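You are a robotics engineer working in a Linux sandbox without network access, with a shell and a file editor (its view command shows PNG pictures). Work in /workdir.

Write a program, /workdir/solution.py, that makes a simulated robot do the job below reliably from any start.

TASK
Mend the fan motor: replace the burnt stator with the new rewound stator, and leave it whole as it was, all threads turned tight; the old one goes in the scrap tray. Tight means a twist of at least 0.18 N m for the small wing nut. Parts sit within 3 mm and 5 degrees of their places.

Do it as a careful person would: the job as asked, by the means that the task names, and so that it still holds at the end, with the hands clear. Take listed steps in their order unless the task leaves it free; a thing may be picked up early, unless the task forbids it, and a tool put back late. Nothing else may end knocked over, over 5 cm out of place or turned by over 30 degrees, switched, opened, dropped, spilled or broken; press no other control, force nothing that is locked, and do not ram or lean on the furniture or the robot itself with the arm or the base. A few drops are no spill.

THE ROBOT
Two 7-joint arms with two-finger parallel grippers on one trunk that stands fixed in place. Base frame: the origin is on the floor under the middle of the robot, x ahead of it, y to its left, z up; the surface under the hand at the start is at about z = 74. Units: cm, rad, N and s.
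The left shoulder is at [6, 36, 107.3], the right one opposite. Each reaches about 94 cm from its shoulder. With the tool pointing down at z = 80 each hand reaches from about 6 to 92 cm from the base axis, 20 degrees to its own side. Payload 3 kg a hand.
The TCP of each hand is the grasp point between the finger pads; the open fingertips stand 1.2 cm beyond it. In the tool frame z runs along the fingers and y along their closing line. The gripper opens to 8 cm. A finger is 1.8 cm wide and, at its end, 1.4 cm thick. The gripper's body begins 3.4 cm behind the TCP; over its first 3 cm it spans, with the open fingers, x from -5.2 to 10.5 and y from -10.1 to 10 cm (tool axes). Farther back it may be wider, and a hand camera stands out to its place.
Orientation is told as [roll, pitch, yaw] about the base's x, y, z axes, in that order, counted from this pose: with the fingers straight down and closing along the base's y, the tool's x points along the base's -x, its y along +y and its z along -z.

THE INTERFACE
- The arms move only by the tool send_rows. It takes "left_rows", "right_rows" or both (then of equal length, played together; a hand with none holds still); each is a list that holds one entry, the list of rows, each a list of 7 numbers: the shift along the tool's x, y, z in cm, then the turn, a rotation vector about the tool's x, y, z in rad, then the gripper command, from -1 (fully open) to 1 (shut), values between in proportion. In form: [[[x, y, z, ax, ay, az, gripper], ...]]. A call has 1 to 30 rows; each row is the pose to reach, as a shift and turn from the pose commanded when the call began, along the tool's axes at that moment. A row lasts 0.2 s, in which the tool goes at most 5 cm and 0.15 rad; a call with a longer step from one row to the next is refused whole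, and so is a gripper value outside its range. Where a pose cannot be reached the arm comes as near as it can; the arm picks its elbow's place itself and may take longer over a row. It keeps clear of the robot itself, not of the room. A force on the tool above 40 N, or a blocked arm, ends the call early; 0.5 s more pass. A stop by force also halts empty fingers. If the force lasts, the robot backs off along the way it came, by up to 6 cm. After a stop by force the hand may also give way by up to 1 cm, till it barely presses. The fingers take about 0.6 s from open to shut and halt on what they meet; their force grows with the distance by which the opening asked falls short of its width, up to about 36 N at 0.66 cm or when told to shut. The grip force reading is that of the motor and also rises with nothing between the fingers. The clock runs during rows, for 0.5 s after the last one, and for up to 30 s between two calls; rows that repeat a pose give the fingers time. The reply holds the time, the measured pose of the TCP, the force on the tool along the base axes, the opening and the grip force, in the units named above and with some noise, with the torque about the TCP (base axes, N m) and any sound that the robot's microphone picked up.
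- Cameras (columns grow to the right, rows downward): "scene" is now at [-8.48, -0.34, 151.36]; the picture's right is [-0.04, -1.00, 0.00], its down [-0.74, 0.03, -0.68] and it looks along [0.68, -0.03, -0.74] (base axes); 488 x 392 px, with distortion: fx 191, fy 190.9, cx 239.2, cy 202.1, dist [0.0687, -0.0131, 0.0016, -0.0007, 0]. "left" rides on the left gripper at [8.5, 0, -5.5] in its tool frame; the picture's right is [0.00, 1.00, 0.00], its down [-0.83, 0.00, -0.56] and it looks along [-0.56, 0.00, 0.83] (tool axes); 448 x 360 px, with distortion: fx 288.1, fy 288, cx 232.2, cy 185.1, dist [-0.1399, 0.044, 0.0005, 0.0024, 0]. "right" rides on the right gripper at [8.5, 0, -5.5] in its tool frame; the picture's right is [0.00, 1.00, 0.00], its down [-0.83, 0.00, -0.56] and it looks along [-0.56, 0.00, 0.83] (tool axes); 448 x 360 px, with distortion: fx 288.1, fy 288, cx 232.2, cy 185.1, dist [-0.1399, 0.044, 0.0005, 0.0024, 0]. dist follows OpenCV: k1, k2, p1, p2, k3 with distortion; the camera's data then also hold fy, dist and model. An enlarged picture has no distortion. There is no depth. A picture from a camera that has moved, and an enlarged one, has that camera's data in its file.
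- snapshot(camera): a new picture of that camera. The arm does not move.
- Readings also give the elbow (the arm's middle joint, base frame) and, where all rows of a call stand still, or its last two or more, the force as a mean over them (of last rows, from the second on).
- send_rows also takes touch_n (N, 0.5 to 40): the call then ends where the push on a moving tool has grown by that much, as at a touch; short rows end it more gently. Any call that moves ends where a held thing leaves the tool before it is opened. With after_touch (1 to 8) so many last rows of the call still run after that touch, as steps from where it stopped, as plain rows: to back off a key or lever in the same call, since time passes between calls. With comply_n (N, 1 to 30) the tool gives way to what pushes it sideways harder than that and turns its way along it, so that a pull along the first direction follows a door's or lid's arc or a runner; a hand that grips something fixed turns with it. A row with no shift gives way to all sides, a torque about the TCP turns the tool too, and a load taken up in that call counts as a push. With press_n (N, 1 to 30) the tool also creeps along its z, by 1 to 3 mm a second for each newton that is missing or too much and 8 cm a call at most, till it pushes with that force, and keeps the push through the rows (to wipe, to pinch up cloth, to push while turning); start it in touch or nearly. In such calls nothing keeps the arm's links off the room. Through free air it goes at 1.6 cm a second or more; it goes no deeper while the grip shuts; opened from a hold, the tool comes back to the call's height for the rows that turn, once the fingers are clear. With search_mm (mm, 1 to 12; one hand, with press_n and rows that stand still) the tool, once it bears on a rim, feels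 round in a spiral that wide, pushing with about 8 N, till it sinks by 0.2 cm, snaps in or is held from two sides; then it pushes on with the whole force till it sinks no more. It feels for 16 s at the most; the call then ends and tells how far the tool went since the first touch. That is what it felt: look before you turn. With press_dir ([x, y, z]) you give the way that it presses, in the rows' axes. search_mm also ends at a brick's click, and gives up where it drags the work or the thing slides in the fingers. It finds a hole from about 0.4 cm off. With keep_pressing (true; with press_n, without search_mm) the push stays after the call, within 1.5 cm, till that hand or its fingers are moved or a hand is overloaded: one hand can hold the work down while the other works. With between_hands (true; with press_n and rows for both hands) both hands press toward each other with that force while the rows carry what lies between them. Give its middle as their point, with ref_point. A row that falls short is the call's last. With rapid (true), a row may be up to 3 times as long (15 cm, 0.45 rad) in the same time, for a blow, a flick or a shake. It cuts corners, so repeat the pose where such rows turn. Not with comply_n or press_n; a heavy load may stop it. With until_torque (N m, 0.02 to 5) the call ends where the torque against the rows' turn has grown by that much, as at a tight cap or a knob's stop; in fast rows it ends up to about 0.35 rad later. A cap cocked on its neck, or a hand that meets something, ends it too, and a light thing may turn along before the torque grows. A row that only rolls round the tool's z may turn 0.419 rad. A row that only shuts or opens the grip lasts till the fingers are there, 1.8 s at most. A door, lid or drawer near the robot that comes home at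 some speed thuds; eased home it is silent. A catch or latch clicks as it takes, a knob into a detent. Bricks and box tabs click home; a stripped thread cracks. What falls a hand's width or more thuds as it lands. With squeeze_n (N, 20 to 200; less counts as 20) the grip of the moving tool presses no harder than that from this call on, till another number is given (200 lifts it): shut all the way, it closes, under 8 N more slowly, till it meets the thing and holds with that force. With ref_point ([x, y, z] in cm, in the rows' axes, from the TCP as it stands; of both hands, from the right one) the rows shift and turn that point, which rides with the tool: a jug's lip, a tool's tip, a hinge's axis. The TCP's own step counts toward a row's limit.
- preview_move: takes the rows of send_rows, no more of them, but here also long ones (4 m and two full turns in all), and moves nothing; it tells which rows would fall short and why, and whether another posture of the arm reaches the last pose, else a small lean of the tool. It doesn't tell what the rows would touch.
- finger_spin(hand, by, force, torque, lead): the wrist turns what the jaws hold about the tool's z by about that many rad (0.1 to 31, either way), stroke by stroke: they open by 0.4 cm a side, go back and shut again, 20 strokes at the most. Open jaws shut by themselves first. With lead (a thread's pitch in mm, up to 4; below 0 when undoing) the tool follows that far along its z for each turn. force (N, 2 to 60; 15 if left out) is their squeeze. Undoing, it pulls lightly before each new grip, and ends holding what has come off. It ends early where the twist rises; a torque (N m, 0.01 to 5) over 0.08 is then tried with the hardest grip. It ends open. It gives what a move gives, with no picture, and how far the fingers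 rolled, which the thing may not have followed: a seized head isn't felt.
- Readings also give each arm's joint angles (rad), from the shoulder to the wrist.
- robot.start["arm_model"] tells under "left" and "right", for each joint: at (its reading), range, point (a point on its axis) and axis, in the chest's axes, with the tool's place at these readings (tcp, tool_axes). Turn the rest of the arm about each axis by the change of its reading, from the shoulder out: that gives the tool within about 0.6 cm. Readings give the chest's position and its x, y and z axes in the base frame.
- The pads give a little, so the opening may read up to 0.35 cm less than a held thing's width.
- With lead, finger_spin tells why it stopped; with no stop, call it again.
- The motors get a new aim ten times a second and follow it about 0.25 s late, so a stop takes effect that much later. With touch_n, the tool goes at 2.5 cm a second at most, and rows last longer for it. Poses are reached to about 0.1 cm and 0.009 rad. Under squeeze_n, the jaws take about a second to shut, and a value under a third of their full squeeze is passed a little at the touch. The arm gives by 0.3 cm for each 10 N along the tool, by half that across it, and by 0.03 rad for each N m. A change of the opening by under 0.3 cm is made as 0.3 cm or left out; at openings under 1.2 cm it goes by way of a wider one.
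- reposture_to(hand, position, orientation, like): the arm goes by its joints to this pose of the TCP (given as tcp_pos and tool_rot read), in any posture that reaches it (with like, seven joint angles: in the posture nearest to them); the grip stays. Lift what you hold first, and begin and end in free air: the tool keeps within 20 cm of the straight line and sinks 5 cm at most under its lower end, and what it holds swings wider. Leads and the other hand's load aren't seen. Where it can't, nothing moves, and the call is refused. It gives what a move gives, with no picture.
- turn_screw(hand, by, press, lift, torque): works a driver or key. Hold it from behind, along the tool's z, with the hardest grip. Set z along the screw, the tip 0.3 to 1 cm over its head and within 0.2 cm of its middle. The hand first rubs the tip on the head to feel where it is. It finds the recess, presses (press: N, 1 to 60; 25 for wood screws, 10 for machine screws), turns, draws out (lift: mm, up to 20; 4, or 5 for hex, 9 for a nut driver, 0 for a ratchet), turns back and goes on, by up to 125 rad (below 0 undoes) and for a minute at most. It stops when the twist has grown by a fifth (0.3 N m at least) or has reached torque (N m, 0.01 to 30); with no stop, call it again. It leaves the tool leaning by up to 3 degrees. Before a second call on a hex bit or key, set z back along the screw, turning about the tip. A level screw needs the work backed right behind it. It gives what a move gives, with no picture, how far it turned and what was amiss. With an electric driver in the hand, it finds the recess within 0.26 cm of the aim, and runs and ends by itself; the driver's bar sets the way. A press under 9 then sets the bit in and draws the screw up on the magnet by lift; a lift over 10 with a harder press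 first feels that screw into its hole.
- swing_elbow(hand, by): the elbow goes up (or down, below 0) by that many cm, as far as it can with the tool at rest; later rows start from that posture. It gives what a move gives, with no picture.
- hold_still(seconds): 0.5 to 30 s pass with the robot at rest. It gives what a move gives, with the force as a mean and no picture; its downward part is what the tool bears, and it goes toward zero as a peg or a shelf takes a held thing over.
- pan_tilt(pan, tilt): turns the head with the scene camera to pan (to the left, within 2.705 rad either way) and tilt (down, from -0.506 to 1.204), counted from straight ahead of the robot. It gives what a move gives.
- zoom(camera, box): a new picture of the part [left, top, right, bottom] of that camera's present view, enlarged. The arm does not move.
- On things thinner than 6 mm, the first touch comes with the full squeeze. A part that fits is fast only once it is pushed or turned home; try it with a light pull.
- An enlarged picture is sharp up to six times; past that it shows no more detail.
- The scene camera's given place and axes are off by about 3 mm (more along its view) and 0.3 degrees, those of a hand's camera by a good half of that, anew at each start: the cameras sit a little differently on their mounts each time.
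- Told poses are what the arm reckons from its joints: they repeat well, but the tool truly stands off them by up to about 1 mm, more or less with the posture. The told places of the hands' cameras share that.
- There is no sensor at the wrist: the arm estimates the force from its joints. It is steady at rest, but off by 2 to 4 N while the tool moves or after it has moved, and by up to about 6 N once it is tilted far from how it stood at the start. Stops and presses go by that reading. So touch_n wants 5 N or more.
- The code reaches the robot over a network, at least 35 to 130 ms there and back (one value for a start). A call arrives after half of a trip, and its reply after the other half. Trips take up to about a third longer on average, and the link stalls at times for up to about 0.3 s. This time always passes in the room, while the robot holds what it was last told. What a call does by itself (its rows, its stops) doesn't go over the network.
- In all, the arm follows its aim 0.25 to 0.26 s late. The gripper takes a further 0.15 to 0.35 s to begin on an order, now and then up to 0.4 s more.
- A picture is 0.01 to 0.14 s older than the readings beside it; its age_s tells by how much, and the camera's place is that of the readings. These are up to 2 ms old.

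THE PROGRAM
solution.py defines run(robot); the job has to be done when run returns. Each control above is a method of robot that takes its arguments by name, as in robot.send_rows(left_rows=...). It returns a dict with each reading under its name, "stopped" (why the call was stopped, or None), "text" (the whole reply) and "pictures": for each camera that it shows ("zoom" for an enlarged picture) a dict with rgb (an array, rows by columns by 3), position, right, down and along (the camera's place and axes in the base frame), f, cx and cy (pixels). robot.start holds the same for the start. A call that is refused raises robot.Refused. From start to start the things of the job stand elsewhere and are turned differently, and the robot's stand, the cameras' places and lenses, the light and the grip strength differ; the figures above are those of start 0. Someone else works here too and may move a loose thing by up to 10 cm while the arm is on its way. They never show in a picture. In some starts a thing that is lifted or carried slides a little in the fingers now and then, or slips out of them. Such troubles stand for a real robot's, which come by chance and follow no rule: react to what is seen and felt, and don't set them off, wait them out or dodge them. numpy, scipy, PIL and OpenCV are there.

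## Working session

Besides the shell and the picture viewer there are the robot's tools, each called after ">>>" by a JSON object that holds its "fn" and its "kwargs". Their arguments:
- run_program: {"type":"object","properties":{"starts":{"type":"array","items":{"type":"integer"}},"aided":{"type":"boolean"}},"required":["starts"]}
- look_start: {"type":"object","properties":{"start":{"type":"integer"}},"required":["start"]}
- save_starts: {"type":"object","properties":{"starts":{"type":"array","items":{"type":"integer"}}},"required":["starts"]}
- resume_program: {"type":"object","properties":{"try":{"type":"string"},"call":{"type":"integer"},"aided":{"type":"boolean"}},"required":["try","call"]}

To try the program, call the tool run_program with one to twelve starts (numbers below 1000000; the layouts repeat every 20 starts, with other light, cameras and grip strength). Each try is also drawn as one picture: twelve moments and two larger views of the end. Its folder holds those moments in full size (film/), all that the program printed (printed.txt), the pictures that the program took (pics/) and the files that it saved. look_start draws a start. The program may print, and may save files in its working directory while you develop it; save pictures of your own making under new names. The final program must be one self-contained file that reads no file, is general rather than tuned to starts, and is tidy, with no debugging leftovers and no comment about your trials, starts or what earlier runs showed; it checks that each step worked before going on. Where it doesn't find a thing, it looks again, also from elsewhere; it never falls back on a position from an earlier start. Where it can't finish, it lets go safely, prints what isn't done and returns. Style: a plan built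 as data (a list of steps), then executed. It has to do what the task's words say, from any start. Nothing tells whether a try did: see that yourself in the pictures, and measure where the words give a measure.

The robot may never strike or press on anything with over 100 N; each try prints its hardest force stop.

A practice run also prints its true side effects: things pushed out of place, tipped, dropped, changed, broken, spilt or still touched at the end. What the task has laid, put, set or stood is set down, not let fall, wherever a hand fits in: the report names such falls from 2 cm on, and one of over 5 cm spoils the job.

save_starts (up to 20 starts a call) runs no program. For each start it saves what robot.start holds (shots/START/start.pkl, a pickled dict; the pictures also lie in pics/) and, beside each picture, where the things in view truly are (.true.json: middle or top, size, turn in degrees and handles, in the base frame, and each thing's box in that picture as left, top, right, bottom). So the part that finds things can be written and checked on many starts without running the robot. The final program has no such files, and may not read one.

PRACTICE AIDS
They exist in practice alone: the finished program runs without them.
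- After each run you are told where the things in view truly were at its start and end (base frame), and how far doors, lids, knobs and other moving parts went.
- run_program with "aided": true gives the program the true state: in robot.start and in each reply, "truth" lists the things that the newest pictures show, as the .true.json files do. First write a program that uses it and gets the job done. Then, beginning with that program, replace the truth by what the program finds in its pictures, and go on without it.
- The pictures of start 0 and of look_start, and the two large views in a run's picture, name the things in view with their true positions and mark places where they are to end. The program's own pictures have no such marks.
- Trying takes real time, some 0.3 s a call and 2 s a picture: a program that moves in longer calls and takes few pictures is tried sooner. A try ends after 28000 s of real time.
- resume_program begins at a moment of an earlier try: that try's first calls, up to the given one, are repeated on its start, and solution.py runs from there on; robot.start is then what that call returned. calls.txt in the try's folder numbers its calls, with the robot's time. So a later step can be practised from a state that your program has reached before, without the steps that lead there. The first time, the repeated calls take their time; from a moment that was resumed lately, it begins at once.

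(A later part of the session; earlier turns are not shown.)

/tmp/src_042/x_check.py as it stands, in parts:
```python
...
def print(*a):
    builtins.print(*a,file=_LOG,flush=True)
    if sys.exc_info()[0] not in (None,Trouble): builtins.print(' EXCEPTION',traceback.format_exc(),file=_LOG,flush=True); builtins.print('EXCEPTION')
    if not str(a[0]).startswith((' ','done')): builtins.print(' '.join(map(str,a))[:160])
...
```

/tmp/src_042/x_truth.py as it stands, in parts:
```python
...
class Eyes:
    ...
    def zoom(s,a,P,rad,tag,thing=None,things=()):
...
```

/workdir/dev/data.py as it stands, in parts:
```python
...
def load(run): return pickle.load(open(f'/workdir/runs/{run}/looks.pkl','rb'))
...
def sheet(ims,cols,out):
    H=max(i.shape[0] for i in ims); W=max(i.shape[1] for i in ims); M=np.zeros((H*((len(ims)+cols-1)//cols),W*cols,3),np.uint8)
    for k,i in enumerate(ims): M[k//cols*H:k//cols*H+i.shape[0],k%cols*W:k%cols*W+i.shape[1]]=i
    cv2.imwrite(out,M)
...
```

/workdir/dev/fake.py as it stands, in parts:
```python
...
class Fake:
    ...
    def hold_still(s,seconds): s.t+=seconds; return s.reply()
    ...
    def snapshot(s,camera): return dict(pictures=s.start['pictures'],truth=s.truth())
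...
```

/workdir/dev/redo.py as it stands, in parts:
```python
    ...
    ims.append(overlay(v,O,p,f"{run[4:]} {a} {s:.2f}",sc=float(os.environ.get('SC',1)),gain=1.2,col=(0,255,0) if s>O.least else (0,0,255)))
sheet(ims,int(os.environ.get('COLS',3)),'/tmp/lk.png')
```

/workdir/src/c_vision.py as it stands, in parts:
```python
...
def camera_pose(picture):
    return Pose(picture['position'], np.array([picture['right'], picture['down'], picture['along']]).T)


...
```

>>> {"fn": "run_program", "kwargs": {"starts": [88,89,90,91,92,93,94,95,96,97,98,99], "aided": false}}

```text
start 88: the program ran to its end; ended at 1601 s after 1217 calls; force stops 1, the hardest at 40 N; side effects: none; picture: runs/042_start88/film.png
truly, at the start (base frame, cm): rewound stator middle [47.3, 26.4, 79.8], turned 178.0 degrees; top cover middle [44.5, 10.0, 81.7], turned -90.0 degrees; clip-on capacitor middle [42.6, 8.5, 86.8], turned -120.0 degrees; small wing nut middle [51.5, 10.0, 83.4], turned -90.0 degrees; small wing nut middle [39.5, 16.9, 83.4], turned -90.0 degrees; small wing nut middle [39.5, 3.1, 83.4], turned -90.0 degrees; burnt stator middle [43.5, 10.0, 82.8], turned -90.0 degrees; scrap top [48.5, -22.0, 74.4], turned -90.0 degrees; motor leaflet middle [68.4, 17.2, 87.3], turned -100.0 degrees; stator rest block middle [48.5, 40.0, 75.3], turned -90.0 degrees; scrap tray middle [48.5, -22.0, 75.5], turned -90.0 degrees; motor housing middle [43.5, 10.0, 80.0], turned -90.0 degrees
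truly, at the end (base frame, cm): rewound stator middle [43.4, 9.8, 82.8], turned 174.0 degrees; top cover middle [44.3, 9.7, 81.7], turned -92.0 degrees; clip-on capacitor middle [42.5, 8.3, 86.8], turned -121.0 degrees; small wing nut middle [51.4, 9.5, 83.4], turned -2.0 degrees; small wing nut middle [39.6, 16.8, 83.4], turned 114.0 degrees; small wing nut middle [39.2, 2.9, 83.4], turned 50.0 degrees; burnt stator middle [48.7, -22.0, 80.2], turned -71.0 degrees; scrap top [48.5, -22.0, 74.4], turned -90.0 degrees; stator rest block middle [48.5, 40.0, 75.3], turned -90.0 degrees; scrap tray middle [48.5, -22.0, 75.5], turned -90.0 degrees; motor housing middle [43.4, 9.7, 80.0], turned -92.0 degrees; motor leaflet middle [68.4, 17.2, 87.3], turned -100.0 degrees
done: prepare
done: discover leaflet
done: survey motor
done: survey bench
done: note turn capacitor
done: take off capacitor
done: slacken second nut
done: slacken first nut
done: slacken third nut
done: unscrew third nut
done: unscrew first nut
done: unscrew second nut
done: take off cover
take off thrust ring: the thrust ring slipped in the fingers
done: take off thrust ring
done: pull off bearing
done: scrap burnt stator
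done: fit rewound stator
push on bearing: the bearing slipped in the fingers
done: push on bearing
fit thrust ring: the right hand met something
fit thrust ring: the right hand met something
fit thrust ring: the right hand met something
fit thrust ring: the right hand met something
fit thrust ring: the right hand met something
fit thrust ring: the right hand met something
done: fit thrust ring
done: move clear first nut
done: move clear second nut
done: move clear third nut
done: move clear capacitor
done: fit cover
done: screw on second nut
screw on first nut: the first nut slipped in the fingers
screw on first nut: the left arm stopped: stopped in row 12 (left hand): the force on the tool passed its limit at 40 N (the readings are from
done: screw on first nut
done: screw on third nut
done: tighten third nut
done: tighten first nut
done: tighten second nut
done: tighten second nut
done: tighten first nut
done: tighten third nut
done: fit capacitor
done: clear hands

start 89: the program ran to its end; ended at 1238 s after 877 calls; force stops 0; side effects: none; picture: runs/042_start89/film.png
truly, at the start (base frame, cm): rewound stator middle [58.0, 33.1, 81.7], turned -95.0 degrees; top cover middle [59.4, 10.0, 81.7], turned -90.0 degrees; clip-on capacitor middle [57.6, 8.5, 86.8], turned -120.0 degrees; small wing nut middle [66.5, 10.0, 83.4], turned -90.0 degrees; small wing nut middle [54.5, 16.9, 83.4], turned -90.0 degrees; small wing nut middle [54.5, 3.1, 83.4], turned -90.0 degrees; burnt stator middle [58.5, 10.0, 82.8], turned -90.0 degrees; scrap top [63.5, -22.0, 74.4], turned -90.0 degrees; stator rest block middle [58.0, 33.1, 75.3], turned -95.0 degrees; scrap tray middle [63.5, -22.0, 75.5], turned -90.0 degrees; motor housing middle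 [58.5, 10.0, 80.0], turned -90.0 degrees; motor leaflet middle [88.1, 22.7, 87.3], turned -76.0 degrees
truly, at the end (base frame, cm): rewound stator middle [58.3, 9.9, 82.8], turned -90.0 degrees; top cover middle [59.3, 9.9, 81.7], turned -92.0 degrees; clip-on capacitor middle [57.4, 8.4, 86.8], turned -122.0 degrees; small wing nut middle [66.3, 9.6, 83.4], turned -10.0 degrees; small wing nut middle [54.6, 17.0, 83.4], turned 118.0 degrees; burnt stator middle [63.6, -22.1, 80.2], turned 27.0 degrees; scrap top [63.5, -22.0, 74.4], turned -90.0 degrees; stator rest block middle [58.0, 33.1, 75.3], turned -95.0 degrees; scrap tray middle [63.5, -22.0, 75.5], turned -90.0 degrees; motor housing middle [58.3, 9.9, 80.0], turned -92.0 degrees
done: prepare
done: discover leaflet
done: survey motor
done: survey bench
done: note turn capacitor
done: take off capacitor
done: slacken second nut
done: slacken first nut
done: slacken third nut
done: unscrew third nut
done: unscrew first nut
done: unscrew second nut
done: take off cover
done: take off thrust ring
done: pull off bearing
done: scrap burnt stator
done: fit rewound stator
done: push on bearing
done: fit thrust ring
done: move clear first nut
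done: move clear second nut
done: move clear third nut
done: move clear capacitor
done: fit cover
done: screw on second nut
done: screw on first nut
done: screw on third nut
done: tighten third nut
done: tighten first nut
done: tighten second nut
done: tighten second nut
done: tighten first nut
done: tighten third nut
done: fit capacitor
done: clear hands

start 90: the program ran to its end; ended at 1636 s after 1165 calls; force stops 2, the hardest at 59 N; side effects: none; picture: runs/042_start90/film.png
truly, at the start (base frame, cm): rewound stator middle [76.2, 29.0, 81.7], turned -108.0 degrees; top cover middle [64.5, 10.0, 81.7], turned -90.0 degrees; clip-on capacitor middle [62.6, 8.5, 86.8], turned -120.0 degrees; small wing nut middle [71.5, 10.0, 83.4], turned -90.0 degrees; small wing nut middle [59.5, 16.9, 83.4], turned -90.0 degrees; small wing nut middle [59.5, 3.1, 83.4], turned -90.0 degrees; burnt stator middle [63.5, 10.0, 82.8], turned -90.0 degrees; scrap top [68.5, -22.0, 74.4], turned -90.0 degrees; motor housing middle [63.5, 10.0, 80.0], turned -90.0 degrees; scrap tray middle [68.5, -22.0, 75.5], turned -90.0 degrees; stator rest block middle [76.2, 29.0, 75.3], turned -108.0 degrees
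truly, at the end (base frame, cm): rewound stator middle [63.8, 10.0, 82.8], turned -94.0 degrees; top cover middle [64.8, 9.9, 81.7], turned -94.0 degrees; clip-on capacitor middle [62.9, 8.5, 86.8], turned -124.0 degrees; small wing nut middle [71.8, 9.4, 83.4], turned -7.0 degrees; small wing nut middle [60.3, 17.1, 83.4], turned -63.0 degrees; small wing nut middle [59.4, 3.3, 83.4], turned 55.0 degrees; burnt stator middle [68.4, -22.1, 80.2], turned -32.0 degrees; scrap top [68.5, -22.0, 74.4], turned -90.0 degrees; scrap tray middle [68.5, -22.0, 75.5], turned -90.0 degrees
done: prepare
done: discover leaflet
done: survey motor
done: survey bench
done: note turn capacitor
done: take off capacitor
done: slacken second nut
done: slacken first nut
done: slacken third nut
done: unscrew third nut
done: unscrew first nut
unscrew second nut: the second nut is not seen on its stud
unscrew second nut: the second nut does not come free
unscrew second nut: the second nut does not come free
done: unscrew second nut
done: take off cover
done: take off thrust ring
done: pull off bearing
done: scrap burnt stator
done: fit rewound stator
done: push on bearing
done: fit thrust ring
done: move clear first nut
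done: move clear second nut
done: move clear third nut
done: move clear capacitor
done: fit cover
screw on second nut: the left arm stopped: stopped in row 16 (left hand): the force on the tool passed its limit at 41 N (the readings are from
screw on second nut: the left arm stopped: stopped in row 16 (left hand): the force on the tool passed its limit at 59 N (the readings are from
done: screw on second nut
done: screw on first nut
done: screw on third nut
done: tighten third nut
done: tighten first nut
done: tighten second nut
done: tighten second nut
done: tighten first nut
done: tighten third nut
done: fit capacitor
done: clear hands

start 91: the program ran to its end; ended at 1271 s after 911 calls; force stops 0; side effects: none; picture: runs/042_start91/film.png
truly, at the start (base frame, cm): rewound stator middle [69.9, 22.0, 79.8], turned -94.0 degrees; top cover middle [64.5, 5.0, 81.7], turned -90.0 degrees; clip-on capacitor middle [62.6, 3.5, 86.8], turned -120.0 degrees; small wing nut middle [71.5, 5.0, 83.4], turned -90.0 degrees; small wing nut middle [59.5, 11.9, 83.4], turned -90.0 degrees; small wing nut middle [59.5, -1.9, 83.4], turned -90.0 degrees; burnt stator middle [63.5, 5.0, 82.8], turned -90.0 degrees; scrap top [68.5, -27.0, 74.4], turned -90.0 degrees; stator rest block middle [68.5, 35.0, 75.3], turned -90.0 degrees; motor housing middle [63.5, 5.0, 80.0], turned -90.0 degrees; scrap tray middle [68.5, -27.0, 75.5], turned -90.0 degrees
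truly, at the end (base frame, cm): rewound stator middle [63.6, 4.9, 82.8], turned -92.0 degrees; top cover middle [64.6, 4.9, 81.7], turned -94.0 degrees; clip-on capacitor middle [62.6, 3.5, 86.8], turned -123.0 degrees; small wing nut middle [71.5, 4.3, 83.4], turned -5.0 degrees; small wing nut middle [60.1, 12.2, 83.4], turned 109.0 degrees; small wing nut middle [59.1, -1.7, 83.4], turned 47.0 degrees; burnt stator middle [68.5, -27.1, 80.2], turned 58.0 degrees; scrap top [68.5, -27.0, 74.4], turned -90.0 degrees; stator rest block middle [68.5, 35.0, 75.3], turned -90.0 degrees; scrap tray middle [68.5, -27.0, 75.5], turned -90.0 degrees
done: prepare
done: discover leaflet
done: survey motor
done: survey bench
done: note turn capacitor
done: take off capacitor
done: slacken second nut
done: slacken first nut
done: slacken third nut
done: unscrew third nut
done: unscrew first nut
done: unscrew second nut
done: take off cover
done: take off thrust ring
done: pull off bearing
done: scrap burnt stator
done: fit rewound stator
done: push on bearing
done: fit thrust ring
done: move clear first nut
done: move clear second nut
done: move clear third nut
done: move clear capacitor
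done: fit cover
done: screw on second nut
done: screw on first nut
done: screw on third nut
done: tighten third nut
done: tighten first nut
done: tighten second nut
done: tighten second nut
done: tighten first nut
done: tighten third nut
done: fit capacitor
done: clear hands

start 92: the program ran to its end; ended at 1240 s after 870 calls; force stops 0; side effects: none; picture: runs/042_start92/film.png
truly, at the start (base frame, cm): rewound stator middle [48.9, 17.4, 79.8], turned 15.0 degrees; top cover middle [54.4, 0.0, 81.7], turned -90.0 degrees; clip-on capacitor middle [52.6, -1.5, 86.8], turned -120.0 degrees; small wing nut middle [61.5, 0.0, 83.4], turned -90.0 degrees; small wing nut middle [49.5, 6.9, 83.4], turned -90.0 degrees; small wing nut middle [49.5, -6.9, 83.4], turned -90.0 degrees; burnt stator middle [53.5, 0.0, 82.8], turned -90.0 degrees; scrap top [58.5, -32.0, 74.4], turned -90.0 degrees; motor leaflet middle [80.2, 4.1, 87.3], turned -86.0 degrees; stator rest block middle [58.5, 30.0, 75.3], turned -90.0 degrees; scrap tray middle [58.5, -32.0, 75.5], turned -90.0 degrees; motor housing middle [53.5, 0.0, 80.0], turned -90.0 degrees
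truly, at the end (base frame, cm): rewound stator middle [53.4, -0.2, 82.8], turned 13.0 degrees; top cover middle [54.4, -0.2, 81.7], turned -94.0 degrees; clip-on capacitor middle [52.4, -1.6, 86.8], turned -124.0 degrees; small wing nut middle [61.4, -0.8, 83.4], turned -18.0 degrees; small wing nut middle [50.0, 7.1, 83.4], turned 121.0 degrees; small wing nut middle [48.9, -6.8, 83.4], turned 53.0 degrees; burnt stator middle [58.5, -31.9, 80.2], turned 10.0 degrees; scrap top [58.5, -32.0, 74.4], turned -90.0 degrees; stator rest block middle [58.5, 30.0, 75.3], turned -90.0 degrees; scrap tray middle [58.5, -32.0, 75.5], turned -90.0 degrees
done: prepare
done: discover leaflet
done: survey motor
done: survey bench
done: note turn capacitor
done: take off capacitor
done: slacken second nut
done: slacken first nut
done: slacken third nut
done: unscrew third nut
done: unscrew first nut
done: unscrew second nut
done: take off cover
done: take off thrust ring
done: pull off bearing
done: scrap burnt stator
done: fit rewound stator
done: push on bearing
done: fit thrust ring
done: move clear first nut
done: move clear second nut
done: move clear third nut
done: move clear capacitor
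done: fit cover
done: screw on second nut
done: screw on first nut
done: screw on third nut
done: tighten third nut
done: tighten first nut
done: tighten second nut
done: tighten second nut
done: tighten first nut
done: tighten third nut
done: fit capacitor
done: clear hands

start 93: the program ran to its end; ended at 1234 s after 915 calls; force stops 0; side effects: none; picture: runs/042_start93/film.png
truly, at the start (base frame, cm): rewound stator middle [46.8, 28.0, 81.7], turned -86.0 degrees; top cover middle [54.4, 0.0, 81.7], turned -90.0 degrees; clip-on capacitor middle [52.6, -1.5, 86.8], turned -120.0 degrees; small wing nut middle [61.5, 0.0, 83.4], turned -90.0 degrees; small wing nut middle [49.5, 6.9, 83.4], turned -90.0 degrees; small wing nut middle [49.5, -6.9, 83.4], turned -90.0 degrees; burnt stator middle [53.5, 0.0, 82.8], turned -90.0 degrees; scrap top [58.5, -32.0, 74.4], turned -90.0 degrees; stator rest block middle [46.8, 28.0, 75.3], turned -86.0 degrees; scrap tray middle [58.5, -32.0, 75.5], turned -90.0 degrees; motor housing middle [53.5, 0.0, 80.0], turned -90.0 degrees
truly, at the end (base frame, cm): rewound stator middle [53.1, 0.0, 82.8], turned -88.0 degrees; top cover middle [54.1, 0.1, 81.7], turned -89.0 degrees; clip-on capacitor middle [52.3, -1.5, 86.8], turned -119.0 degrees; small wing nut middle [61.2, 0.2, 83.4], turned -1.0 degrees; small wing nut middle [49.0, 6.9, 83.4], turned 117.0 degrees; small wing nut middle [49.3, -7.0, 83.4], turned 51.0 degrees; burnt stator middle [58.5, -32.1, 80.2], turned 171.0 degrees; scrap top [58.5, -32.0, 74.4], turned -90.0 degrees; stator rest block middle [46.8, 28.0, 75.3], turned -86.0 degrees; scrap tray middle [58.5, -32.0, 75.5], turned -90.0 degrees
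done: prepare
done: discover leaflet
done: survey motor
done: survey bench
done: note turn capacitor
done: take off capacitor
done: slacken second nut
done: slacken first nut
done: slacken third nut
done: unscrew third nut
done: unscrew first nut
done: unscrew second nut
done: take off cover
done: take off thrust ring
done: pull off bearing
done: scrap burnt stator
done: fit rewound stator
done: push on bearing
done: fit thrust ring
done: move clear first nut
done: move clear second nut
done: move clear third nut
done: move clear capacitor
done: fit cover
done: screw on second nut
done: screw on first nut
done: screw on third nut
done: tighten third nut
done: tighten first nut
done: tighten second nut
done: tighten second nut
done: tighten first nut
done: tighten third nut
fit capacitor: the capacitor slipped in the fingers
done: fit capacitor
done: clear hands

start 94: the program ran to its end; ended at 1235 s after 940 calls; force stops 1, the hardest at 40 N; side effects: none; picture: runs/042_start94/film.png
truly, at the start (base frame, cm): rewound stator middle [66.6, 11.9, 79.8], turned -105.0 degrees; top cover middle [59.4, -5.0, 81.7], turned -90.0 degrees; clip-on capacitor middle [57.6, -6.5, 86.8], turned -120.0 degrees; small wing nut middle [66.5, -5.0, 83.4], turned -90.0 degrees; small wing nut middle [54.5, 1.9, 83.4], turned -90.0 degrees; small wing nut middle [54.5, -11.9, 83.4], turned -90.0 degrees; burnt stator middle [58.5, -5.0, 82.8], turned -90.0 degrees; scrap top [63.5, -37.0, 74.4], turned -90.0 degrees; stator rest block middle [63.5, 25.0, 75.3], turned -90.0 degrees; motor housing middle [58.5, -5.0, 80.0], turned -90.0 degrees; scrap tray middle [63.5, -37.0, 75.5], turned -90.0 degrees; motor leaflet middle [89.4, 3.6, 87.3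], turned -93.0 degrees
truly, at the end (base frame, cm): rewound stator middle [58.7, -5.1, 82.8], turned -104.0 degrees; top cover middle [59.6, -5.1, 81.7], turned -89.0 degrees; clip-on capacitor middle [57.9, -6.6, 86.8], turned -119.0 degrees; small wing nut middle [66.7, -4.9, 83.4], turned 5.0 degrees; small wing nut middle [54.5, 1.7, 83.4], turned 121.0 degrees; small wing nut middle [54.9, -12.1, 83.4], turned 70.0 degrees; burnt stator middle [63.6, -37.0, 80.2], turned 153.0 degrees; scrap top [63.5, -37.0, 74.4], turned -90.0 degrees; scrap tray middle [63.5, -37.0, 75.5], turned -90.0 degrees; stator rest block middle [63.5, 25.0, 75.3], turned -90.0 degrees
done: prepare
done: discover leaflet
done: survey motor
done: survey bench
done: note turn capacitor
done: take off capacitor
done: slacken second nut
done: slacken first nut
done: slacken third nut
done: unscrew third nut
done: unscrew first nut
done: unscrew second nut
done: take off cover
done: take off thrust ring
done: pull off bearing
done: scrap burnt stator
done: fit rewound stator
push on bearing: the right arm stopped: stopped in row 1 (right hand): the force on the tool passed its limit at 40 N (the readings are from
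done: push on bearing
done: fit thrust ring
done: move clear first nut
done: move clear second nut
done: move clear third nut
done: move clear capacitor
done: fit cover
done: screw on second nut
done: screw on first nut
done: screw on third nut
done: tighten third nut
done: tighten first nut
done: tighten second nut
done: tighten second nut
done: tighten first nut
done: tighten third nut
done: fit capacitor
done: clear hands

start 95: the program ran to its end; ended at 1276 s after 969 calls; force stops 0; side effects: none; picture: runs/042_start95/film.png
truly, at the start (base frame, cm): rewound stator middle [49.9, 18.6, 79.8], turned -49.0 degrees; top cover middle [59.4, 0.0, 81.7], turned -90.0 degrees; clip-on capacitor middle [57.6, -1.5, 86.8], turned -120.0 degrees; small wing nut middle [66.5, 0.0, 83.4], turned -90.0 degrees; small wing nut middle [54.5, 6.9, 83.4], turned -90.0 degrees; small wing nut middle [54.5, -6.9, 83.4], turned -90.0 degrees; burnt stator middle [58.5, 0.0, 82.8], turned -90.0 degrees; scrap top [63.5, -32.0, 74.4], turned -90.0 degrees; stator rest block middle [63.5, 30.0, 75.3], turned -90.0 degrees; motor housing middle [58.5, 0.0, 80.0], turned -90.0 degrees; scrap tray middle [63.5, -32.0, 75.5], turned -90.0 degrees; motor leaflet middle [89.7, -0.7, 87.3], turned -91.0 degrees
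truly, at the end (base frame, cm): rewound stator middle [58.3, -0.2, 82.8], turned -44.0 degrees; top cover middle [59.3, -0.2, 81.7], turned -91.0 degrees; clip-on capacitor middle [57.5, -1.7, 86.8], turned -121.0 degrees; small wing nut middle [54.5, 6.8, 83.4], turned 121.0 degrees; small wing nut middle [54.2, -7.1, 83.4], turned 50.0 degrees; burnt stator middle [63.6, -32.1, 80.2], turned 9.0 degrees; scrap top [63.5, -32.0, 74.4], turned -90.0 degrees; scrap tray middle [63.5, -32.0, 75.5], turned -90.0 degrees; stator rest block middle [63.5, 30.0, 75.3], turned -90.0 degrees
done: prepare
done: discover leaflet
done: survey motor
done: survey bench
done: note turn capacitor
done: take off capacitor
done: slacken second nut
done: slacken first nut
done: slacken third nut
done: unscrew third nut
done: unscrew first nut
done: unscrew second nut
done: take off cover
done: take off thrust ring
done: pull off bearing
done: scrap burnt stator
done: fit rewound stator
done: push on bearing
done: fit thrust ring
done: move clear first nut
done: move clear second nut
done: move clear third nut
done: move clear capacitor
done: fit cover
done: screw on second nut
done: screw on first nut
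done: screw on third nut
done: tighten third nut
done: tighten first nut
done: tighten second nut
done: tighten second nut
done: tighten first nut
done: tighten third nut
done: fit capacitor
done: clear hands

start 96: the program ran to its end; ended at 1262 s after 916 calls; force stops 1, the hardest at 42 N; side effects: none; picture: runs/042_start96/film.png
truly, at the start (base frame, cm): rewound stator middle [57.5, 21.5, 79.8], turned 177.0 degrees; top cover middle [44.5, 5.0, 81.7], turned -90.0 degrees; clip-on capacitor middle [42.6, 3.5, 86.8], turned -120.0 degrees; small wing nut middle [51.5, 5.0, 83.4], turned -90.0 degrees; small wing nut middle [39.5, 11.9, 83.4], turned -90.0 degrees; small wing nut middle [39.5, -1.9, 83.4], turned -90.0 degrees; burnt stator middle [43.5, 5.0, 82.8], turned -90.0 degrees; scrap top [48.5, -27.0, 74.4], turned -90.0 degrees; stator rest block middle [48.5, 35.0, 75.3], turned -90.0 degrees; scrap tray middle [48.5, -27.0, 75.5], turned -90.0 degrees; motor housing middle [43.5, 5.0, 80.0], turned -90.0 degrees; motor leaflet middle [75.6, 11.5, 87.3], turned -86.0 degrees
truly, at the end (base frame, cm): rewound stator middle [43.5, 4.6, 82.8], turned 179.0 degrees; top cover middle [44.4, 4.6, 81.7], turned -90.0 degrees; clip-on capacitor middle [42.6, 3.1, 86.8], turned -120.0 degrees; small wing nut middle [51.5, 4.6, 83.4], turned 5.0 degrees; small wing nut middle [39.5, 11.5, 83.4], turned 123.0 degrees; small wing nut middle [39.5, -2.3, 83.4], turned 52.0 degrees; burnt stator middle [48.5, -27.1, 80.2], turned 56.0 degrees; scrap top [48.5, -27.0, 74.4], turned -90.0 degrees; stator rest block middle [48.5, 35.0, 75.3], turned -90.0 degrees; scrap tray middle [48.5, -27.0, 75.5], turned -90.0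 degrees; motor housing middle [43.5, 4.6, 80.0], turned -90.0 degrees
done: prepare
done: discover leaflet
done: survey motor
done: survey bench
done: note turn capacitor
done: take off capacitor
done: slacken second nut
done: slacken first nut
done: slacken third nut
done: unscrew third nut
done: unscrew first nut
unscrew second nut: the left arm stopped: stopped in row 13 (left hand): the force on the tool passed its limit at 42 N (the readings are from
done: unscrew second nut
done: take off cover
done: take off thrust ring
done: pull off bearing
done: scrap burnt stator
done: fit rewound stator
done: push on bearing
done: fit thrust ring
done: move clear first nut
done: move clear second nut
done: move clear third nut
done: move clear capacitor
done: fit cover
done: screw on second nut
done: screw on first nut
done: screw on third nut
done: tighten third nut
done: tighten first nut
done: tighten second nut
done: tighten second nut
done: tighten first nut
done: tighten third nut
done: fit capacitor
done: clear hands

start 97: the program ran to its end; ended at 1197 s after 907 calls; force stops 0; side effects: none; picture: runs/042_start97/film.png
truly, at the start (base frame, cm): rewound stator middle [44.5, 16.0, 79.8], turned 26.0 degrees; top cover middle [54.4, -5.0, 81.7], turned -90.0 degrees; clip-on capacitor middle [52.6, -6.5, 86.8], turned -120.0 degrees; small wing nut middle [61.5, -5.0, 83.4], turned -90.0 degrees; small wing nut middle [49.5, 1.9, 83.4], turned -90.0 degrees; small wing nut middle [49.5, -11.9, 83.4], turned -90.0 degrees; burnt stator middle [53.5, -5.0, 82.8], turned -90.0 degrees; scrap top [58.5, -37.0, 74.4], turned -90.0 degrees; motor housing middle [53.5, -5.0, 80.0], turned -90.0 degrees; stator rest block middle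 [58.5, 25.0, 75.3], turned -90.0 degrees; scrap tray middle [58.5, -37.0, 75.5], turned -90.0 degrees; motor leaflet middle [83.4, -6.5, 87.3], turned -93.0 degrees
truly, at the end (base frame, cm): rewound stator middle [53.4, -4.6, 82.8], turned 29.0 degrees; top cover middle [54.4, -4.7, 81.7], turned -91.0 degrees; clip-on capacitor middle [52.6, -6.1, 86.8], turned -121.0 degrees; small wing nut middle [61.4, -4.8, 83.4], turned -6.0 degrees; small wing nut middle [49.5, 2.3, 83.4], turned 130.0 degrees; small wing nut middle [49.3, -11.5, 83.4], turned 58.0 degrees; burnt stator middle [58.6, -37.1, 80.2], turned 155.0 degrees; scrap top [58.5, -37.0, 74.4], turned -90.0 degrees; scrap tray middle [58.5, -37.0, 75.5], turned -90.0 degrees; stator rest block middle [58.5, 25.0, 75.3], turned -90.0 degrees
done: prepare
done: discover leaflet
done: survey motor
done: survey bench
done: note turn capacitor
done: take off capacitor
done: slacken second nut
done: slacken first nut
done: slacken third nut
done: unscrew third nut
done: unscrew first nut
done: unscrew second nut
done: take off cover
done: take off thrust ring
done: pull off bearing
done: scrap burnt stator
done: fit rewound stator
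done: push on bearing
done: fit thrust ring
done: move clear first nut
done: move clear second nut
done: move clear third nut
done: move clear capacitor
done: fit cover
done: screw on second nut
done: screw on first nut
done: screw on third nut
done: tighten third nut
done: tighten first nut
done: tighten second nut
done: tighten second nut
done: tighten first nut
done: tighten third nut
done: fit capacitor
done: clear hands

start 98: the program ran to its end; ended at 1243 s after 941 calls; force stops 0; side effects: none; picture: runs/042_start98/film.png
truly, at the start (base frame, cm): rewound stator middle [64.9, 7.2, 79.8], turned 164.0 degrees; top cover middle [54.4, -10.0, 81.7], turned -90.0 degrees; clip-on capacitor middle [52.6, -11.5, 86.8], turned -120.0 degrees; small wing nut middle [61.5, -10.0, 83.4], turned -90.0 degrees; small wing nut middle [49.5, -3.1, 83.4], turned -90.0 degrees; small wing nut middle [49.5, -16.9, 83.4], turned -90.0 degrees; burnt stator middle [53.5, -10.0, 82.8], turned -90.0 degrees; scrap top [58.5, -42.0, 74.4], turned -90.0 degrees; scrap tray middle [58.5, -42.0, 75.5], turned -90.0 degrees; stator rest block middle [58.5, 20.0, 75.3], turned -90.0 degrees; motor housing middle [53.5, -10.0, 80.0], turned -90.0 degrees; motor leaflet middle [85.1, -13.4, 87.3], turned -89.0 degrees
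truly, at the end (base frame, cm): rewound stator middle [53.5, -10.1, 82.8], turned 160.0 degrees; top cover middle [54.5, -10.2, 81.7], turned -95.0 degrees; clip-on capacitor middle [52.6, -11.5, 86.8], turned -125.0 degrees; small wing nut middle [61.5, -10.7, 83.4], turned -6.0 degrees; small wing nut middle [50.1, -2.8, 83.4], turned 114.0 degrees; small wing nut middle [48.9, -16.6, 83.4], turned 53.0 degrees; burnt stator middle [58.3, -41.9, 80.2], turned -171.0 degrees; scrap top [58.5, -42.0, 74.4], turned -90.0 degrees; scrap tray middle [58.5, -42.0, 75.5], turned -90.0 degrees; stator rest block middle [58.5, 20.0, 75.3], turned -90.0 degrees; motor housing middle [53.5, -10.1, 80.0], turned -95.0 degrees
done: prepare
done: discover leaflet
done: survey motor
done: survey bench
done: note turn capacitor
done: take off capacitor
done: slacken second nut
done: slacken first nut
done: slacken third nut
done: unscrew third nut
done: unscrew first nut
done: unscrew second nut
done: take off cover
done: take off thrust ring
done: pull off bearing
done: scrap burnt stator
done: fit rewound stator
push on bearing: the bearing was no longer under the hand
done: push on bearing
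done: fit thrust ring
done: move clear first nut
done: move clear second nut
done: move clear third nut
done: move clear capacitor
done: fit cover
done: screw on second nut
done: screw on first nut
done: screw on third nut
done: tighten third nut
done: tighten first nut
done: tighten second nut
done: tighten second nut
done: tighten first nut
done: tighten third nut
done: fit capacitor
done: clear hands

start 99: the program ran to its end; ended at 1190 s after 891 calls; force stops 0; side effects: none; picture: runs/042_start99/film.png
truly, at the start (base frame, cm): rewound stator middle [44.2, 16.5, 79.8], turned 175.0 degrees; top cover middle [44.4, 0.0, 81.7], turned -90.0 degrees; clip-on capacitor middle [42.6, -1.5, 86.8], turned -120.0 degrees; small wing nut middle [51.5, 0.0, 83.4], turned -90.0 degrees; small wing nut middle [39.5, -6.9, 83.4], turned -90.0 degrees; burnt stator middle [43.5, 0.0, 82.8], turned -90.0 degrees; scrap top [48.5, -32.0, 74.4], turned -90.0 degrees; motor leaflet middle [74.4, 6.6, 87.3], turned -94.0 degrees; scrap tray middle [48.5, -32.0, 75.5], turned -90.0 degrees; stator rest block middle [48.5, 30.0, 75.3], turned -90.0 degrees; motor housing middle [43.5, 0.0, 80.0], turned -90.0 degrees
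truly, at the end (base frame, cm): rewound stator middle [43.6, -0.1, 82.8], turned 179.0 degrees; top cover middle [44.6, -0.1, 81.7], turned -92.0 degrees; clip-on capacitor middle [42.7, -1.5, 86.7], turned -122.0 degrees; small wing nut middle [51.6, -0.3, 83.4], turned 11.0 degrees; small wing nut middle [39.5, -6.9, 83.4], turned 56.0 degrees; burnt stator middle [48.6, -32.1, 80.2], turned -117.0 degrees; scrap top [48.5, -32.0, 74.4], turned -90.0 degrees; stator rest block middle [48.5, 30.0, 75.3], turned -90.0 degrees; scrap tray middle [48.5, -32.0, 75.5], turned -90.0 degrees
done: prepare
done: discover leaflet
done: survey motor
done: survey bench
done: note turn capacitor
done: take off capacitor
done: slacken second nut
done: slacken first nut
done: slacken third nut
done: unscrew third nut
done: unscrew first nut
done: unscrew second nut
done: take off cover
done: take off thrust ring
done: pull off bearing
done: scrap burnt stator
done: fit rewound stator
done: push on bearing
done: fit thrust ring
done: move clear first nut
done: move clear second nut
done: move clear third nut
done: move clear capacitor
done: fit cover
done: screw on second nut
done: screw on first nut
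done: screw on third nut
done: tighten third nut
done: tighten first nut
done: tighten second nut
done: tighten second nut
done: tighten first nut
done: tighten third nut
done: fit capacitor
done: clear hands
```

View /workdir/runs/042_start88/film.png

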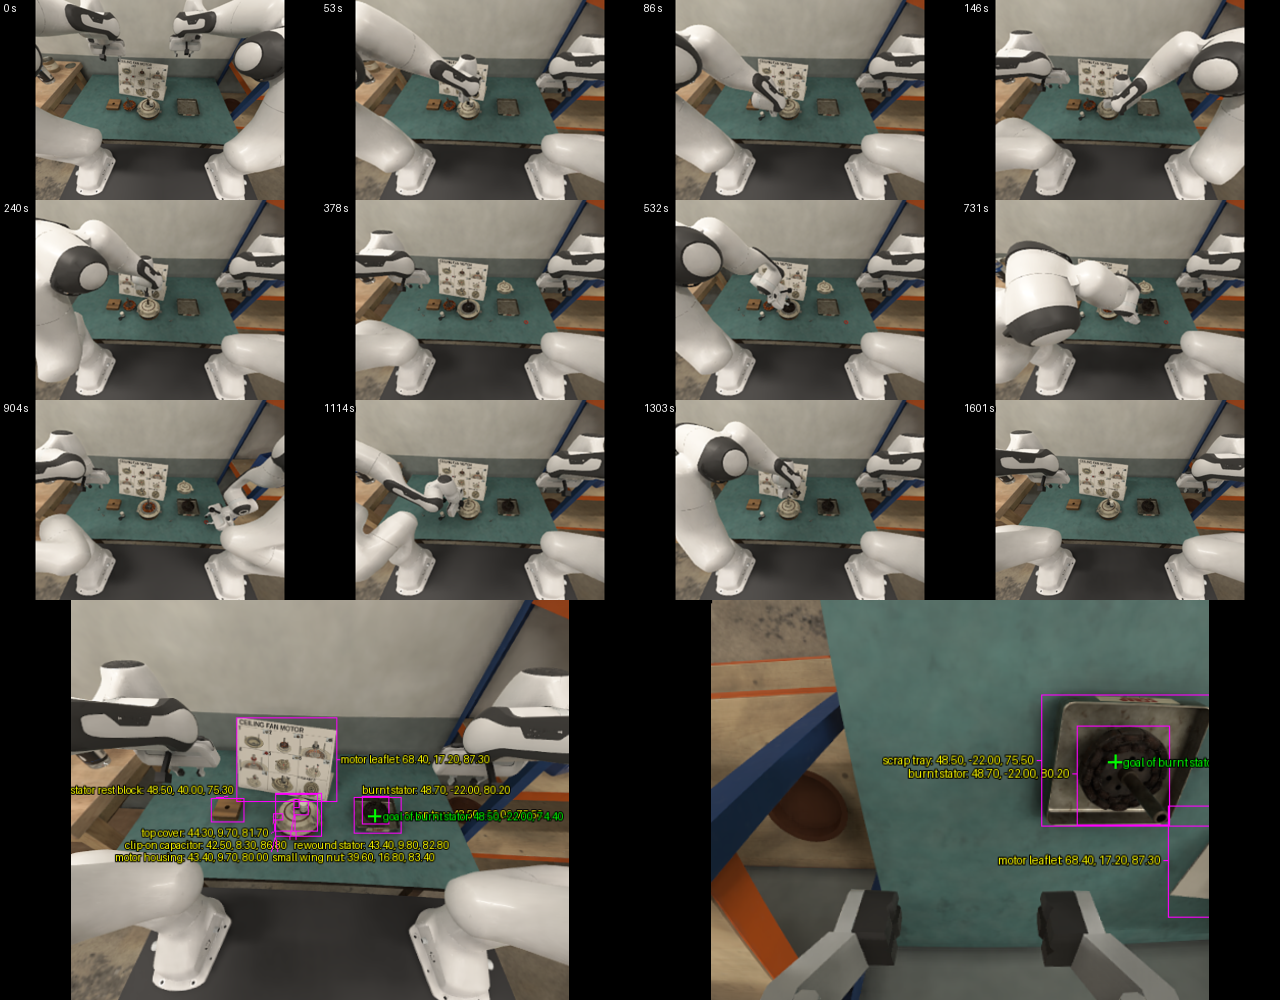

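```bash
cd /workdir; ls runs/042_start88 runs/042_start88/pics | head -20; ls runs/042_start88/pics | wc -l; head -5 runs/042_start88/calls.txt | cut -c1-300; wc -l runs/042_start88/calls.txt; cat runs/042_start88/printed.txt | head -50
```

```text
runs/042_start88:
calls.txt
film
film.png
pics
printed.txt
solution.py

runs/042_start88/pics:
000_left.json
000_left.png
000_right.json
000_right.png
000_scene.json
000_scene.png
001_zoom.json
001_zoom.png
003_zoom.json
003_zoom.png
008_zoom.json
622
1 0.1 s zoom
2 1.4 s send_rows
3 1.4 s zoom
4 2.2 s send_rows
5 5.0 s send_rows
1217 runs/042_start88/calls.txt
done: prepare
done: discover leaflet
done: survey motor
done: survey bench
done: note turn capacitor
done: take off capacitor
done: slacken second nut
done: slacken first nut
done: slacken third nut
done: unscrew third nut
done: unscrew first nut
done: unscrew second nut
done: take off cover
take off thrust ring: the thrust ring slipped in the fingers
done: take off thrust ring
done: pull off bearing
done: scrap burnt stator
done: fit rewound stator
push on bearing: the bearing slipped in the fingers
done: push on bearing
fit thrust ring: the right hand met something
fit thrust ring: the right hand met something
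fit thrust ring: the right hand met something
fit thrust ring: the right hand met something
fit thrust ring: the right hand met something
fit thrust ring: the right hand met something
done: fit thrust ring
done: move clear first nut
done: move clear second nut
done: move clear third nut
done: move clear capacitor
done: fit cover
done: screw on second nut
screw on first nut: the first nut slipped in the fingers
screw on first nut: the left arm stopped: stopped in row 12 (left hand): the force on the tool passed its limit at 40 N (the readings are from
done: screw on first nut
done: screw on third nut
done: tighten third nut
done: tighten first nut
done: tighten second nut
done: tighten second nut
done: tighten first nut
done: tighten third nut
done: fit capacitor
done: clear hands
```

```bash
cd /workdir && cat runs/042_start88/pics/008_zoom.json; cat > dev/sheet.py <<'E'
"""contact sheet of a try's own pictures between two robot times: sheet.py run t0 t1 [every]"""
import sys,json,cv2,numpy as np,os
run='/workdir/runs/'+sys.argv[1]; t0,t1=map(float,sys.argv[2:4]); ev=int(sys.argv[4]) if len(sys.argv)>4 else 1
ims=[]
for line in open(run+'/calls.txt'):
    n,t,_,name=line.split()[:4]
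    f=f'{run}/pics/{int(n):03d}_zoom.png'
    if t0<=float(t)<=t1 and name=='zoom' and os.path.exists(f):
        j=json.load(open(f[:-3]+'json')); im=cv2.resize(cv2.imread(f),(256,206)); p=np.round(j['position']).astype(int)
        cv2.putText(im,f'{n} {t}s {p[0]},{p[1]},{p[2]}',(3,14),0,0.45,(0,255,255),1); ims.append(im)
ims=ims[::ev][:30]; print(len(ims))
while len(ims)%6: ims.append(0*ims[0])
cv2.imwrite('/tmp/lk.png',np.vstack([np.hstack(ims[k:k+6]) for k in range(0,len(ims),6)]))
E
python dev/sheet.py 042_start88 850 1060
```

```text
{"position": [-8.84, 0.36, 150.84], "right": [0.0478, -0.9989, 0.0], "down": [-0.7792, -0.0373, -0.6256], "along": [0.6249, 0.0299, -0.7801], "f": 240.5, "cx": 226.2, "cy": 192.1, "age_s": 0.055}11
```

View /tmp/lk.png

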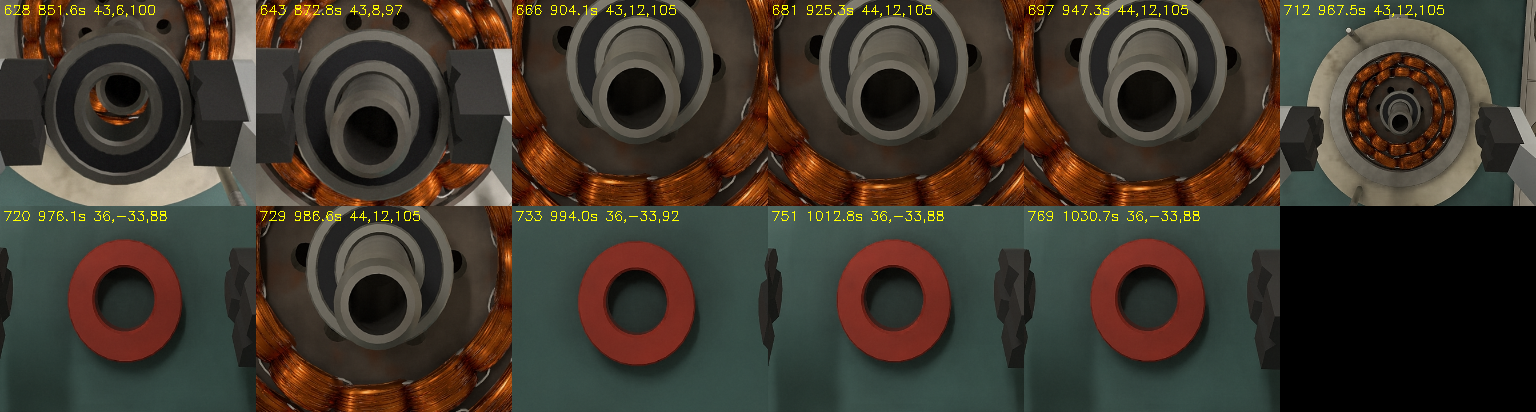

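```bash
cd /workdir && awk '$2>=850 && $2<=1060' runs/042_start88/calls.txt | awk '{printf "%s:%s:%s ", $1,$2,substr($4,1,4)}' | fold -w 220
```

```text
627:851.6:send 628:851.6:zoom 629:851.9:zoom 630:852.1:prev 631:857.5:send 632:858.7:send 633:858.7:zoom 634:861.1:send 635:861.2:zoom 636:862.8:send 637:863.9:send 638:865.0:send 639:866.0:send 640:866.2:prev 641:867.4:
send 642:872.7:send 643:872.8:zoom 644:873.0:zoom 645:873.2:prev 646:878.6:send 647:879.8:send 648:879.8:zoom 649:882.2:send 650:882.3:zoom 651:883.9:send 652:884.7:send 653:885.7:send 654:886.9:send 655:887.8:send 656:8
88.0:prev 657:889.2:send 658:894.5:send 659:894.6:zoom 660:894.9:zoom 661:895.1:prev 662:900.4:send 663:901.6:send 664:901.7:zoom 665:904.1:send 666:904.1:zoom 667:905.7:send 668:906.9:send 669:908.0:send 670:909.0:send 
671:909.2:prev 672:910.4:send 673:915.7:send 674:915.8:zoom 675:916.1:zoom 676:916.2:prev 677:921.6:send 678:922.8:send 679:922.8:zoom 680:925.3:send 681:925.3:zoom 682:926.9:send 683:927.7:send 684:928.8:send 685:930.0:
send 686:930.9:send 687:931.1:prev 688:932.3:send 689:937.6:send 690:937.7:zoom 691:938.0:zoom 692:938.2:prev 693:943.6:send 694:944.7:send 695:944.8:zoom 696:947.2:send 697:947.3:zoom 698:948.9:send 699:949.6:send 700:9
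50.4:send 701:951.5:send 702:952.5:send 703:953.4:send 704:953.6:prev 705:954.8:send 706:960.4:send 707:960.4:zoom 708:960.7:zoom 709:960.9:prev 710:966.2:send 711:967.4:send 712:967.5:zoom 713:969.9:send 714:969.9:zoom 
715:971.5:send 716:972.3:send 717:974.0:send 718:975.1:send 719:976.1:send 720:976.1:zoom 721:981.6:send 722:982.3:send 723:983.1:send 724:984.0:send 725:984.9:send 726:985.7:send 727:985.8:zoom 728:986.6:send 729:986.6:
zoom 730:991.4:send 731:992.4:send 732:994.0:send 733:994.0:zoom 734:994.1:prev 735:995.1:send 736:995.2:zoom 737:995.4:zoom 738:995.6:prev 739:1000.5:send 740:1000.6:zoom 741:1004.1:send 742:1004.2:zoom 743:1005.9:send 
744:1006.7:send 745:1007.4:send 746:1008.2:send 747:1009.0:send 748:1010.6:send 749:1011.8:send 750:1012.8:send 751:1012.8:zoom 752:1014.7:send 753:1019.6:send 754:1020.8:send 755:1021.5:send 756:1022.3:send 757:1023.1:s
end 758:1023.8:send 759:1024.6:send 760:1024.7:zoom 761:1025.7:send 762:1026.5:send 763:1027.2:send 764:1028.0:send 765:1028.8:send 766:1028.8:zoom 767:1029.9:send 768:1030.6:send 769:1030.7:zoom 770:1036.0:send 771:1037
.2:send 772:1038.7:send 773:1038.8:zoom 774:1044.7:send 775:1044.8:prev 776:1044.8:prev 777:1048.4:send 778:1048.4:zoom 779:1050.1:send 780:1050.2:zoom 781:1051.8:send 782:1052.6:send 783:1053.3:send 784:1054.1:send 785:
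1054.9:send 786:1056.5:send 787:1057.7:send 788:1058.7:send 789:1058.7:zoom 
```

```bash
cd /workdir && cp solution.py /tmp/final_042.py && cat > solution.py <<'E'
import numpy as np
def run(robot):
    s=robot.start
    print(s['text'][:1500])
    r=robot.hold_still(seconds=1.0); print(r['text'][:900])
    r=robot.snapshot(camera='right'); print([ (t['name'],t['centre']) for t in r.get('truth',[])])
    r=robot.zoom(camera='scene',box=[240,150,440,310])
E
```

```text
(no output)
```

>>> {"fn": "resume_program", "kwargs": {"try": "042_start88", "call": 654, "aided": true}}

```text
start 88: the program crashed; ended at 888 s after 2 calls; force stops 0; side effects: none; picture: runs/043_start88/film.png
truly, at the start (base frame, cm): rewound stator middle [47.3, 26.4, 79.8], turned 178.0 degrees; top cover middle [44.5, 10.0, 81.7], turned -90.0 degrees; clip-on capacitor middle [42.6, 8.5, 86.8], turned -120.0 degrees; small wing nut middle [51.5, 10.0, 83.4], turned -90.0 degrees; small wing nut middle [39.5, 16.9, 83.4], turned -90.0 degrees; small wing nut middle [39.5, 3.1, 83.4], turned -90.0 degrees; burnt stator middle [43.5, 10.0, 82.8], turned -90.0 degrees; scrap top [48.5, -22.0, 74.4], turned -90.0 degrees; motor leaflet middle [68.4, 17.2, 87.3], turned -100.0 degrees; stator rest block middle [48.5, 40.0, 75.3], turned -90.0 degrees; scrap tray middle [48.5, -22.0, 75.5], turned -90.0 degrees; motor housing middle [43.5, 10.0, 80.0], turned -90.0 degrees
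truly, at the end (base frame, cm): rewound stator middle [43.5, 9.7, 82.8], turned 176.0 degrees; upper bearing middle [43.5, 9.8, 81.8], turned 161.0 degrees; thrust ring middle [35.5, -34.5, 74.3], turned -71.0 degrees; top cover middle [72.6, -21.8, 76.5], turned -89.0 degrees; clip-on capacitor middle [36.6, 30.6, 76.6], turned -30.0 degrees; small wing nut middle [37.8, 45.4, 74.9], turned 57.0 degrees; small wing nut middle [43.6, 51.0, 74.9], turned -179.0 degrees; small wing nut middle [35.2, -7.9, 74.9], turned 117.0 degrees; burnt stator middle [48.7, -22.0, 80.2], turned -71.0 degrees; scrap top [48.5, -22.0, 74.4], turned -90.0 degrees; scrap tray middle [48.5, -22.0, 75.5], turned -90.0 degrees; stator rest block middle [48.5, 40.0, 75.3], turned -90.0 degrees; motor housing middle [43.4, 9.7, 80.0], turned -89.0 degrees; motor leaflet middle [68.4, 17.2, 87.3], turned -100.0 degrees
clock: 886.9
left_tcp_pos: [40.04, 40.06, 103.9]
left_tool_rot: [0.0, 0.0, -0.002]
left_wrist_force: [-1.1, -0.1, -1.1]
left_mean force: [-0.99, -0.41, -1.27]
left_ft_torque: [0.17, -0.13, -0.05]
left_grip_width: 5.24
left_gripper_force: 0.1
left_joint angles: [0.766, -0.89, -0.822, 2.698, -0.651, 1.222, 0.424]
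left_elbow: [-4.9, 54.88, 131.59]
right_tcp_pos: [35.43, -34.59, 75.82]
right_tool_rot: [-0.122, 0.874, -1.651]
right_wrist_force: [-5.5, -1.3, 8.2]
right_mean force: [-3.38, -0.67, 6.28]
right_ft_torque: [-0.18, -0.04, -0.35]
right_grip_width: 6.19
right_gripper_force: 0.1
right_joint angles: [-0.4, 0.391, 0.096, 2.679, 1.11, 0.878, 0.209]
right_elbow: [24.41, -42.9, 133.4]
right joints allow a turn about the tool's z of: [1.92, -5.411]
chest position: [-0.03, 0.0, 107.29]
chest axes: [[1.0, 0.0, 0.0002], [0.0, 1.0, 0.0], [-0.0002, 0.0, 1.0]]
head pan, tilt: [0.047, 0.895]
clock: 888.4
left_tcp_pos: [40.04, 40.06, 103.9]
left_tool_rot: [0.0, 0.0, -0.002]
left_wrist_force: [-0.8, -0.1, -1.3]
left_mean force: [-1.04, -0.03, -1.18]
left_ft_torque: [0.18, -0.1, -0.06]
left_grip_width: 5.24
left_gripper_force: 0.1
left_joint angles: [0.766, -0.89, -0.822, 2.698, -0.651, 1.222, 0.424]
left_elbow: [-4.9, 54.88, 131.59]
right_tcp_pos: [35.43, -34.59, 75.82]
right_tool_rot: [-0.122, 0.874, -1.651]
right_wrist_force: [-5.4, -1.4, 8.0]
right_mean force: [-5.35, -1.28, 7.93]
right_ft_torque: [-0.19, -0.03, -0.35]
right_grip_width: 6.19
right_gripper_force: 0.0
right_joint angles: [-0.4, 0.391, 0.096, 2.679, 1.11, 0.878, 0.209]
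right_elbow: [24.41, -42.9, 133.4]
chest position: [-0.03, 0.0, 107.29]
chest axes: [[1.0, 0.0, 0.0002], [0.0, 1.0, 0.0], [-0.0002, 0.0, 1.0]]
head pan, tilt: [0.047, 0.895]
Traceback (most recent call last):
  File "solution.py", line 6, in run
    r=robot.snapshot(camera='right'); print([ (t['name'],t['centre']) for t in r.get('truth',[])])
                                                         ~^^^^^^^^^^
KeyError: 'centre'
```

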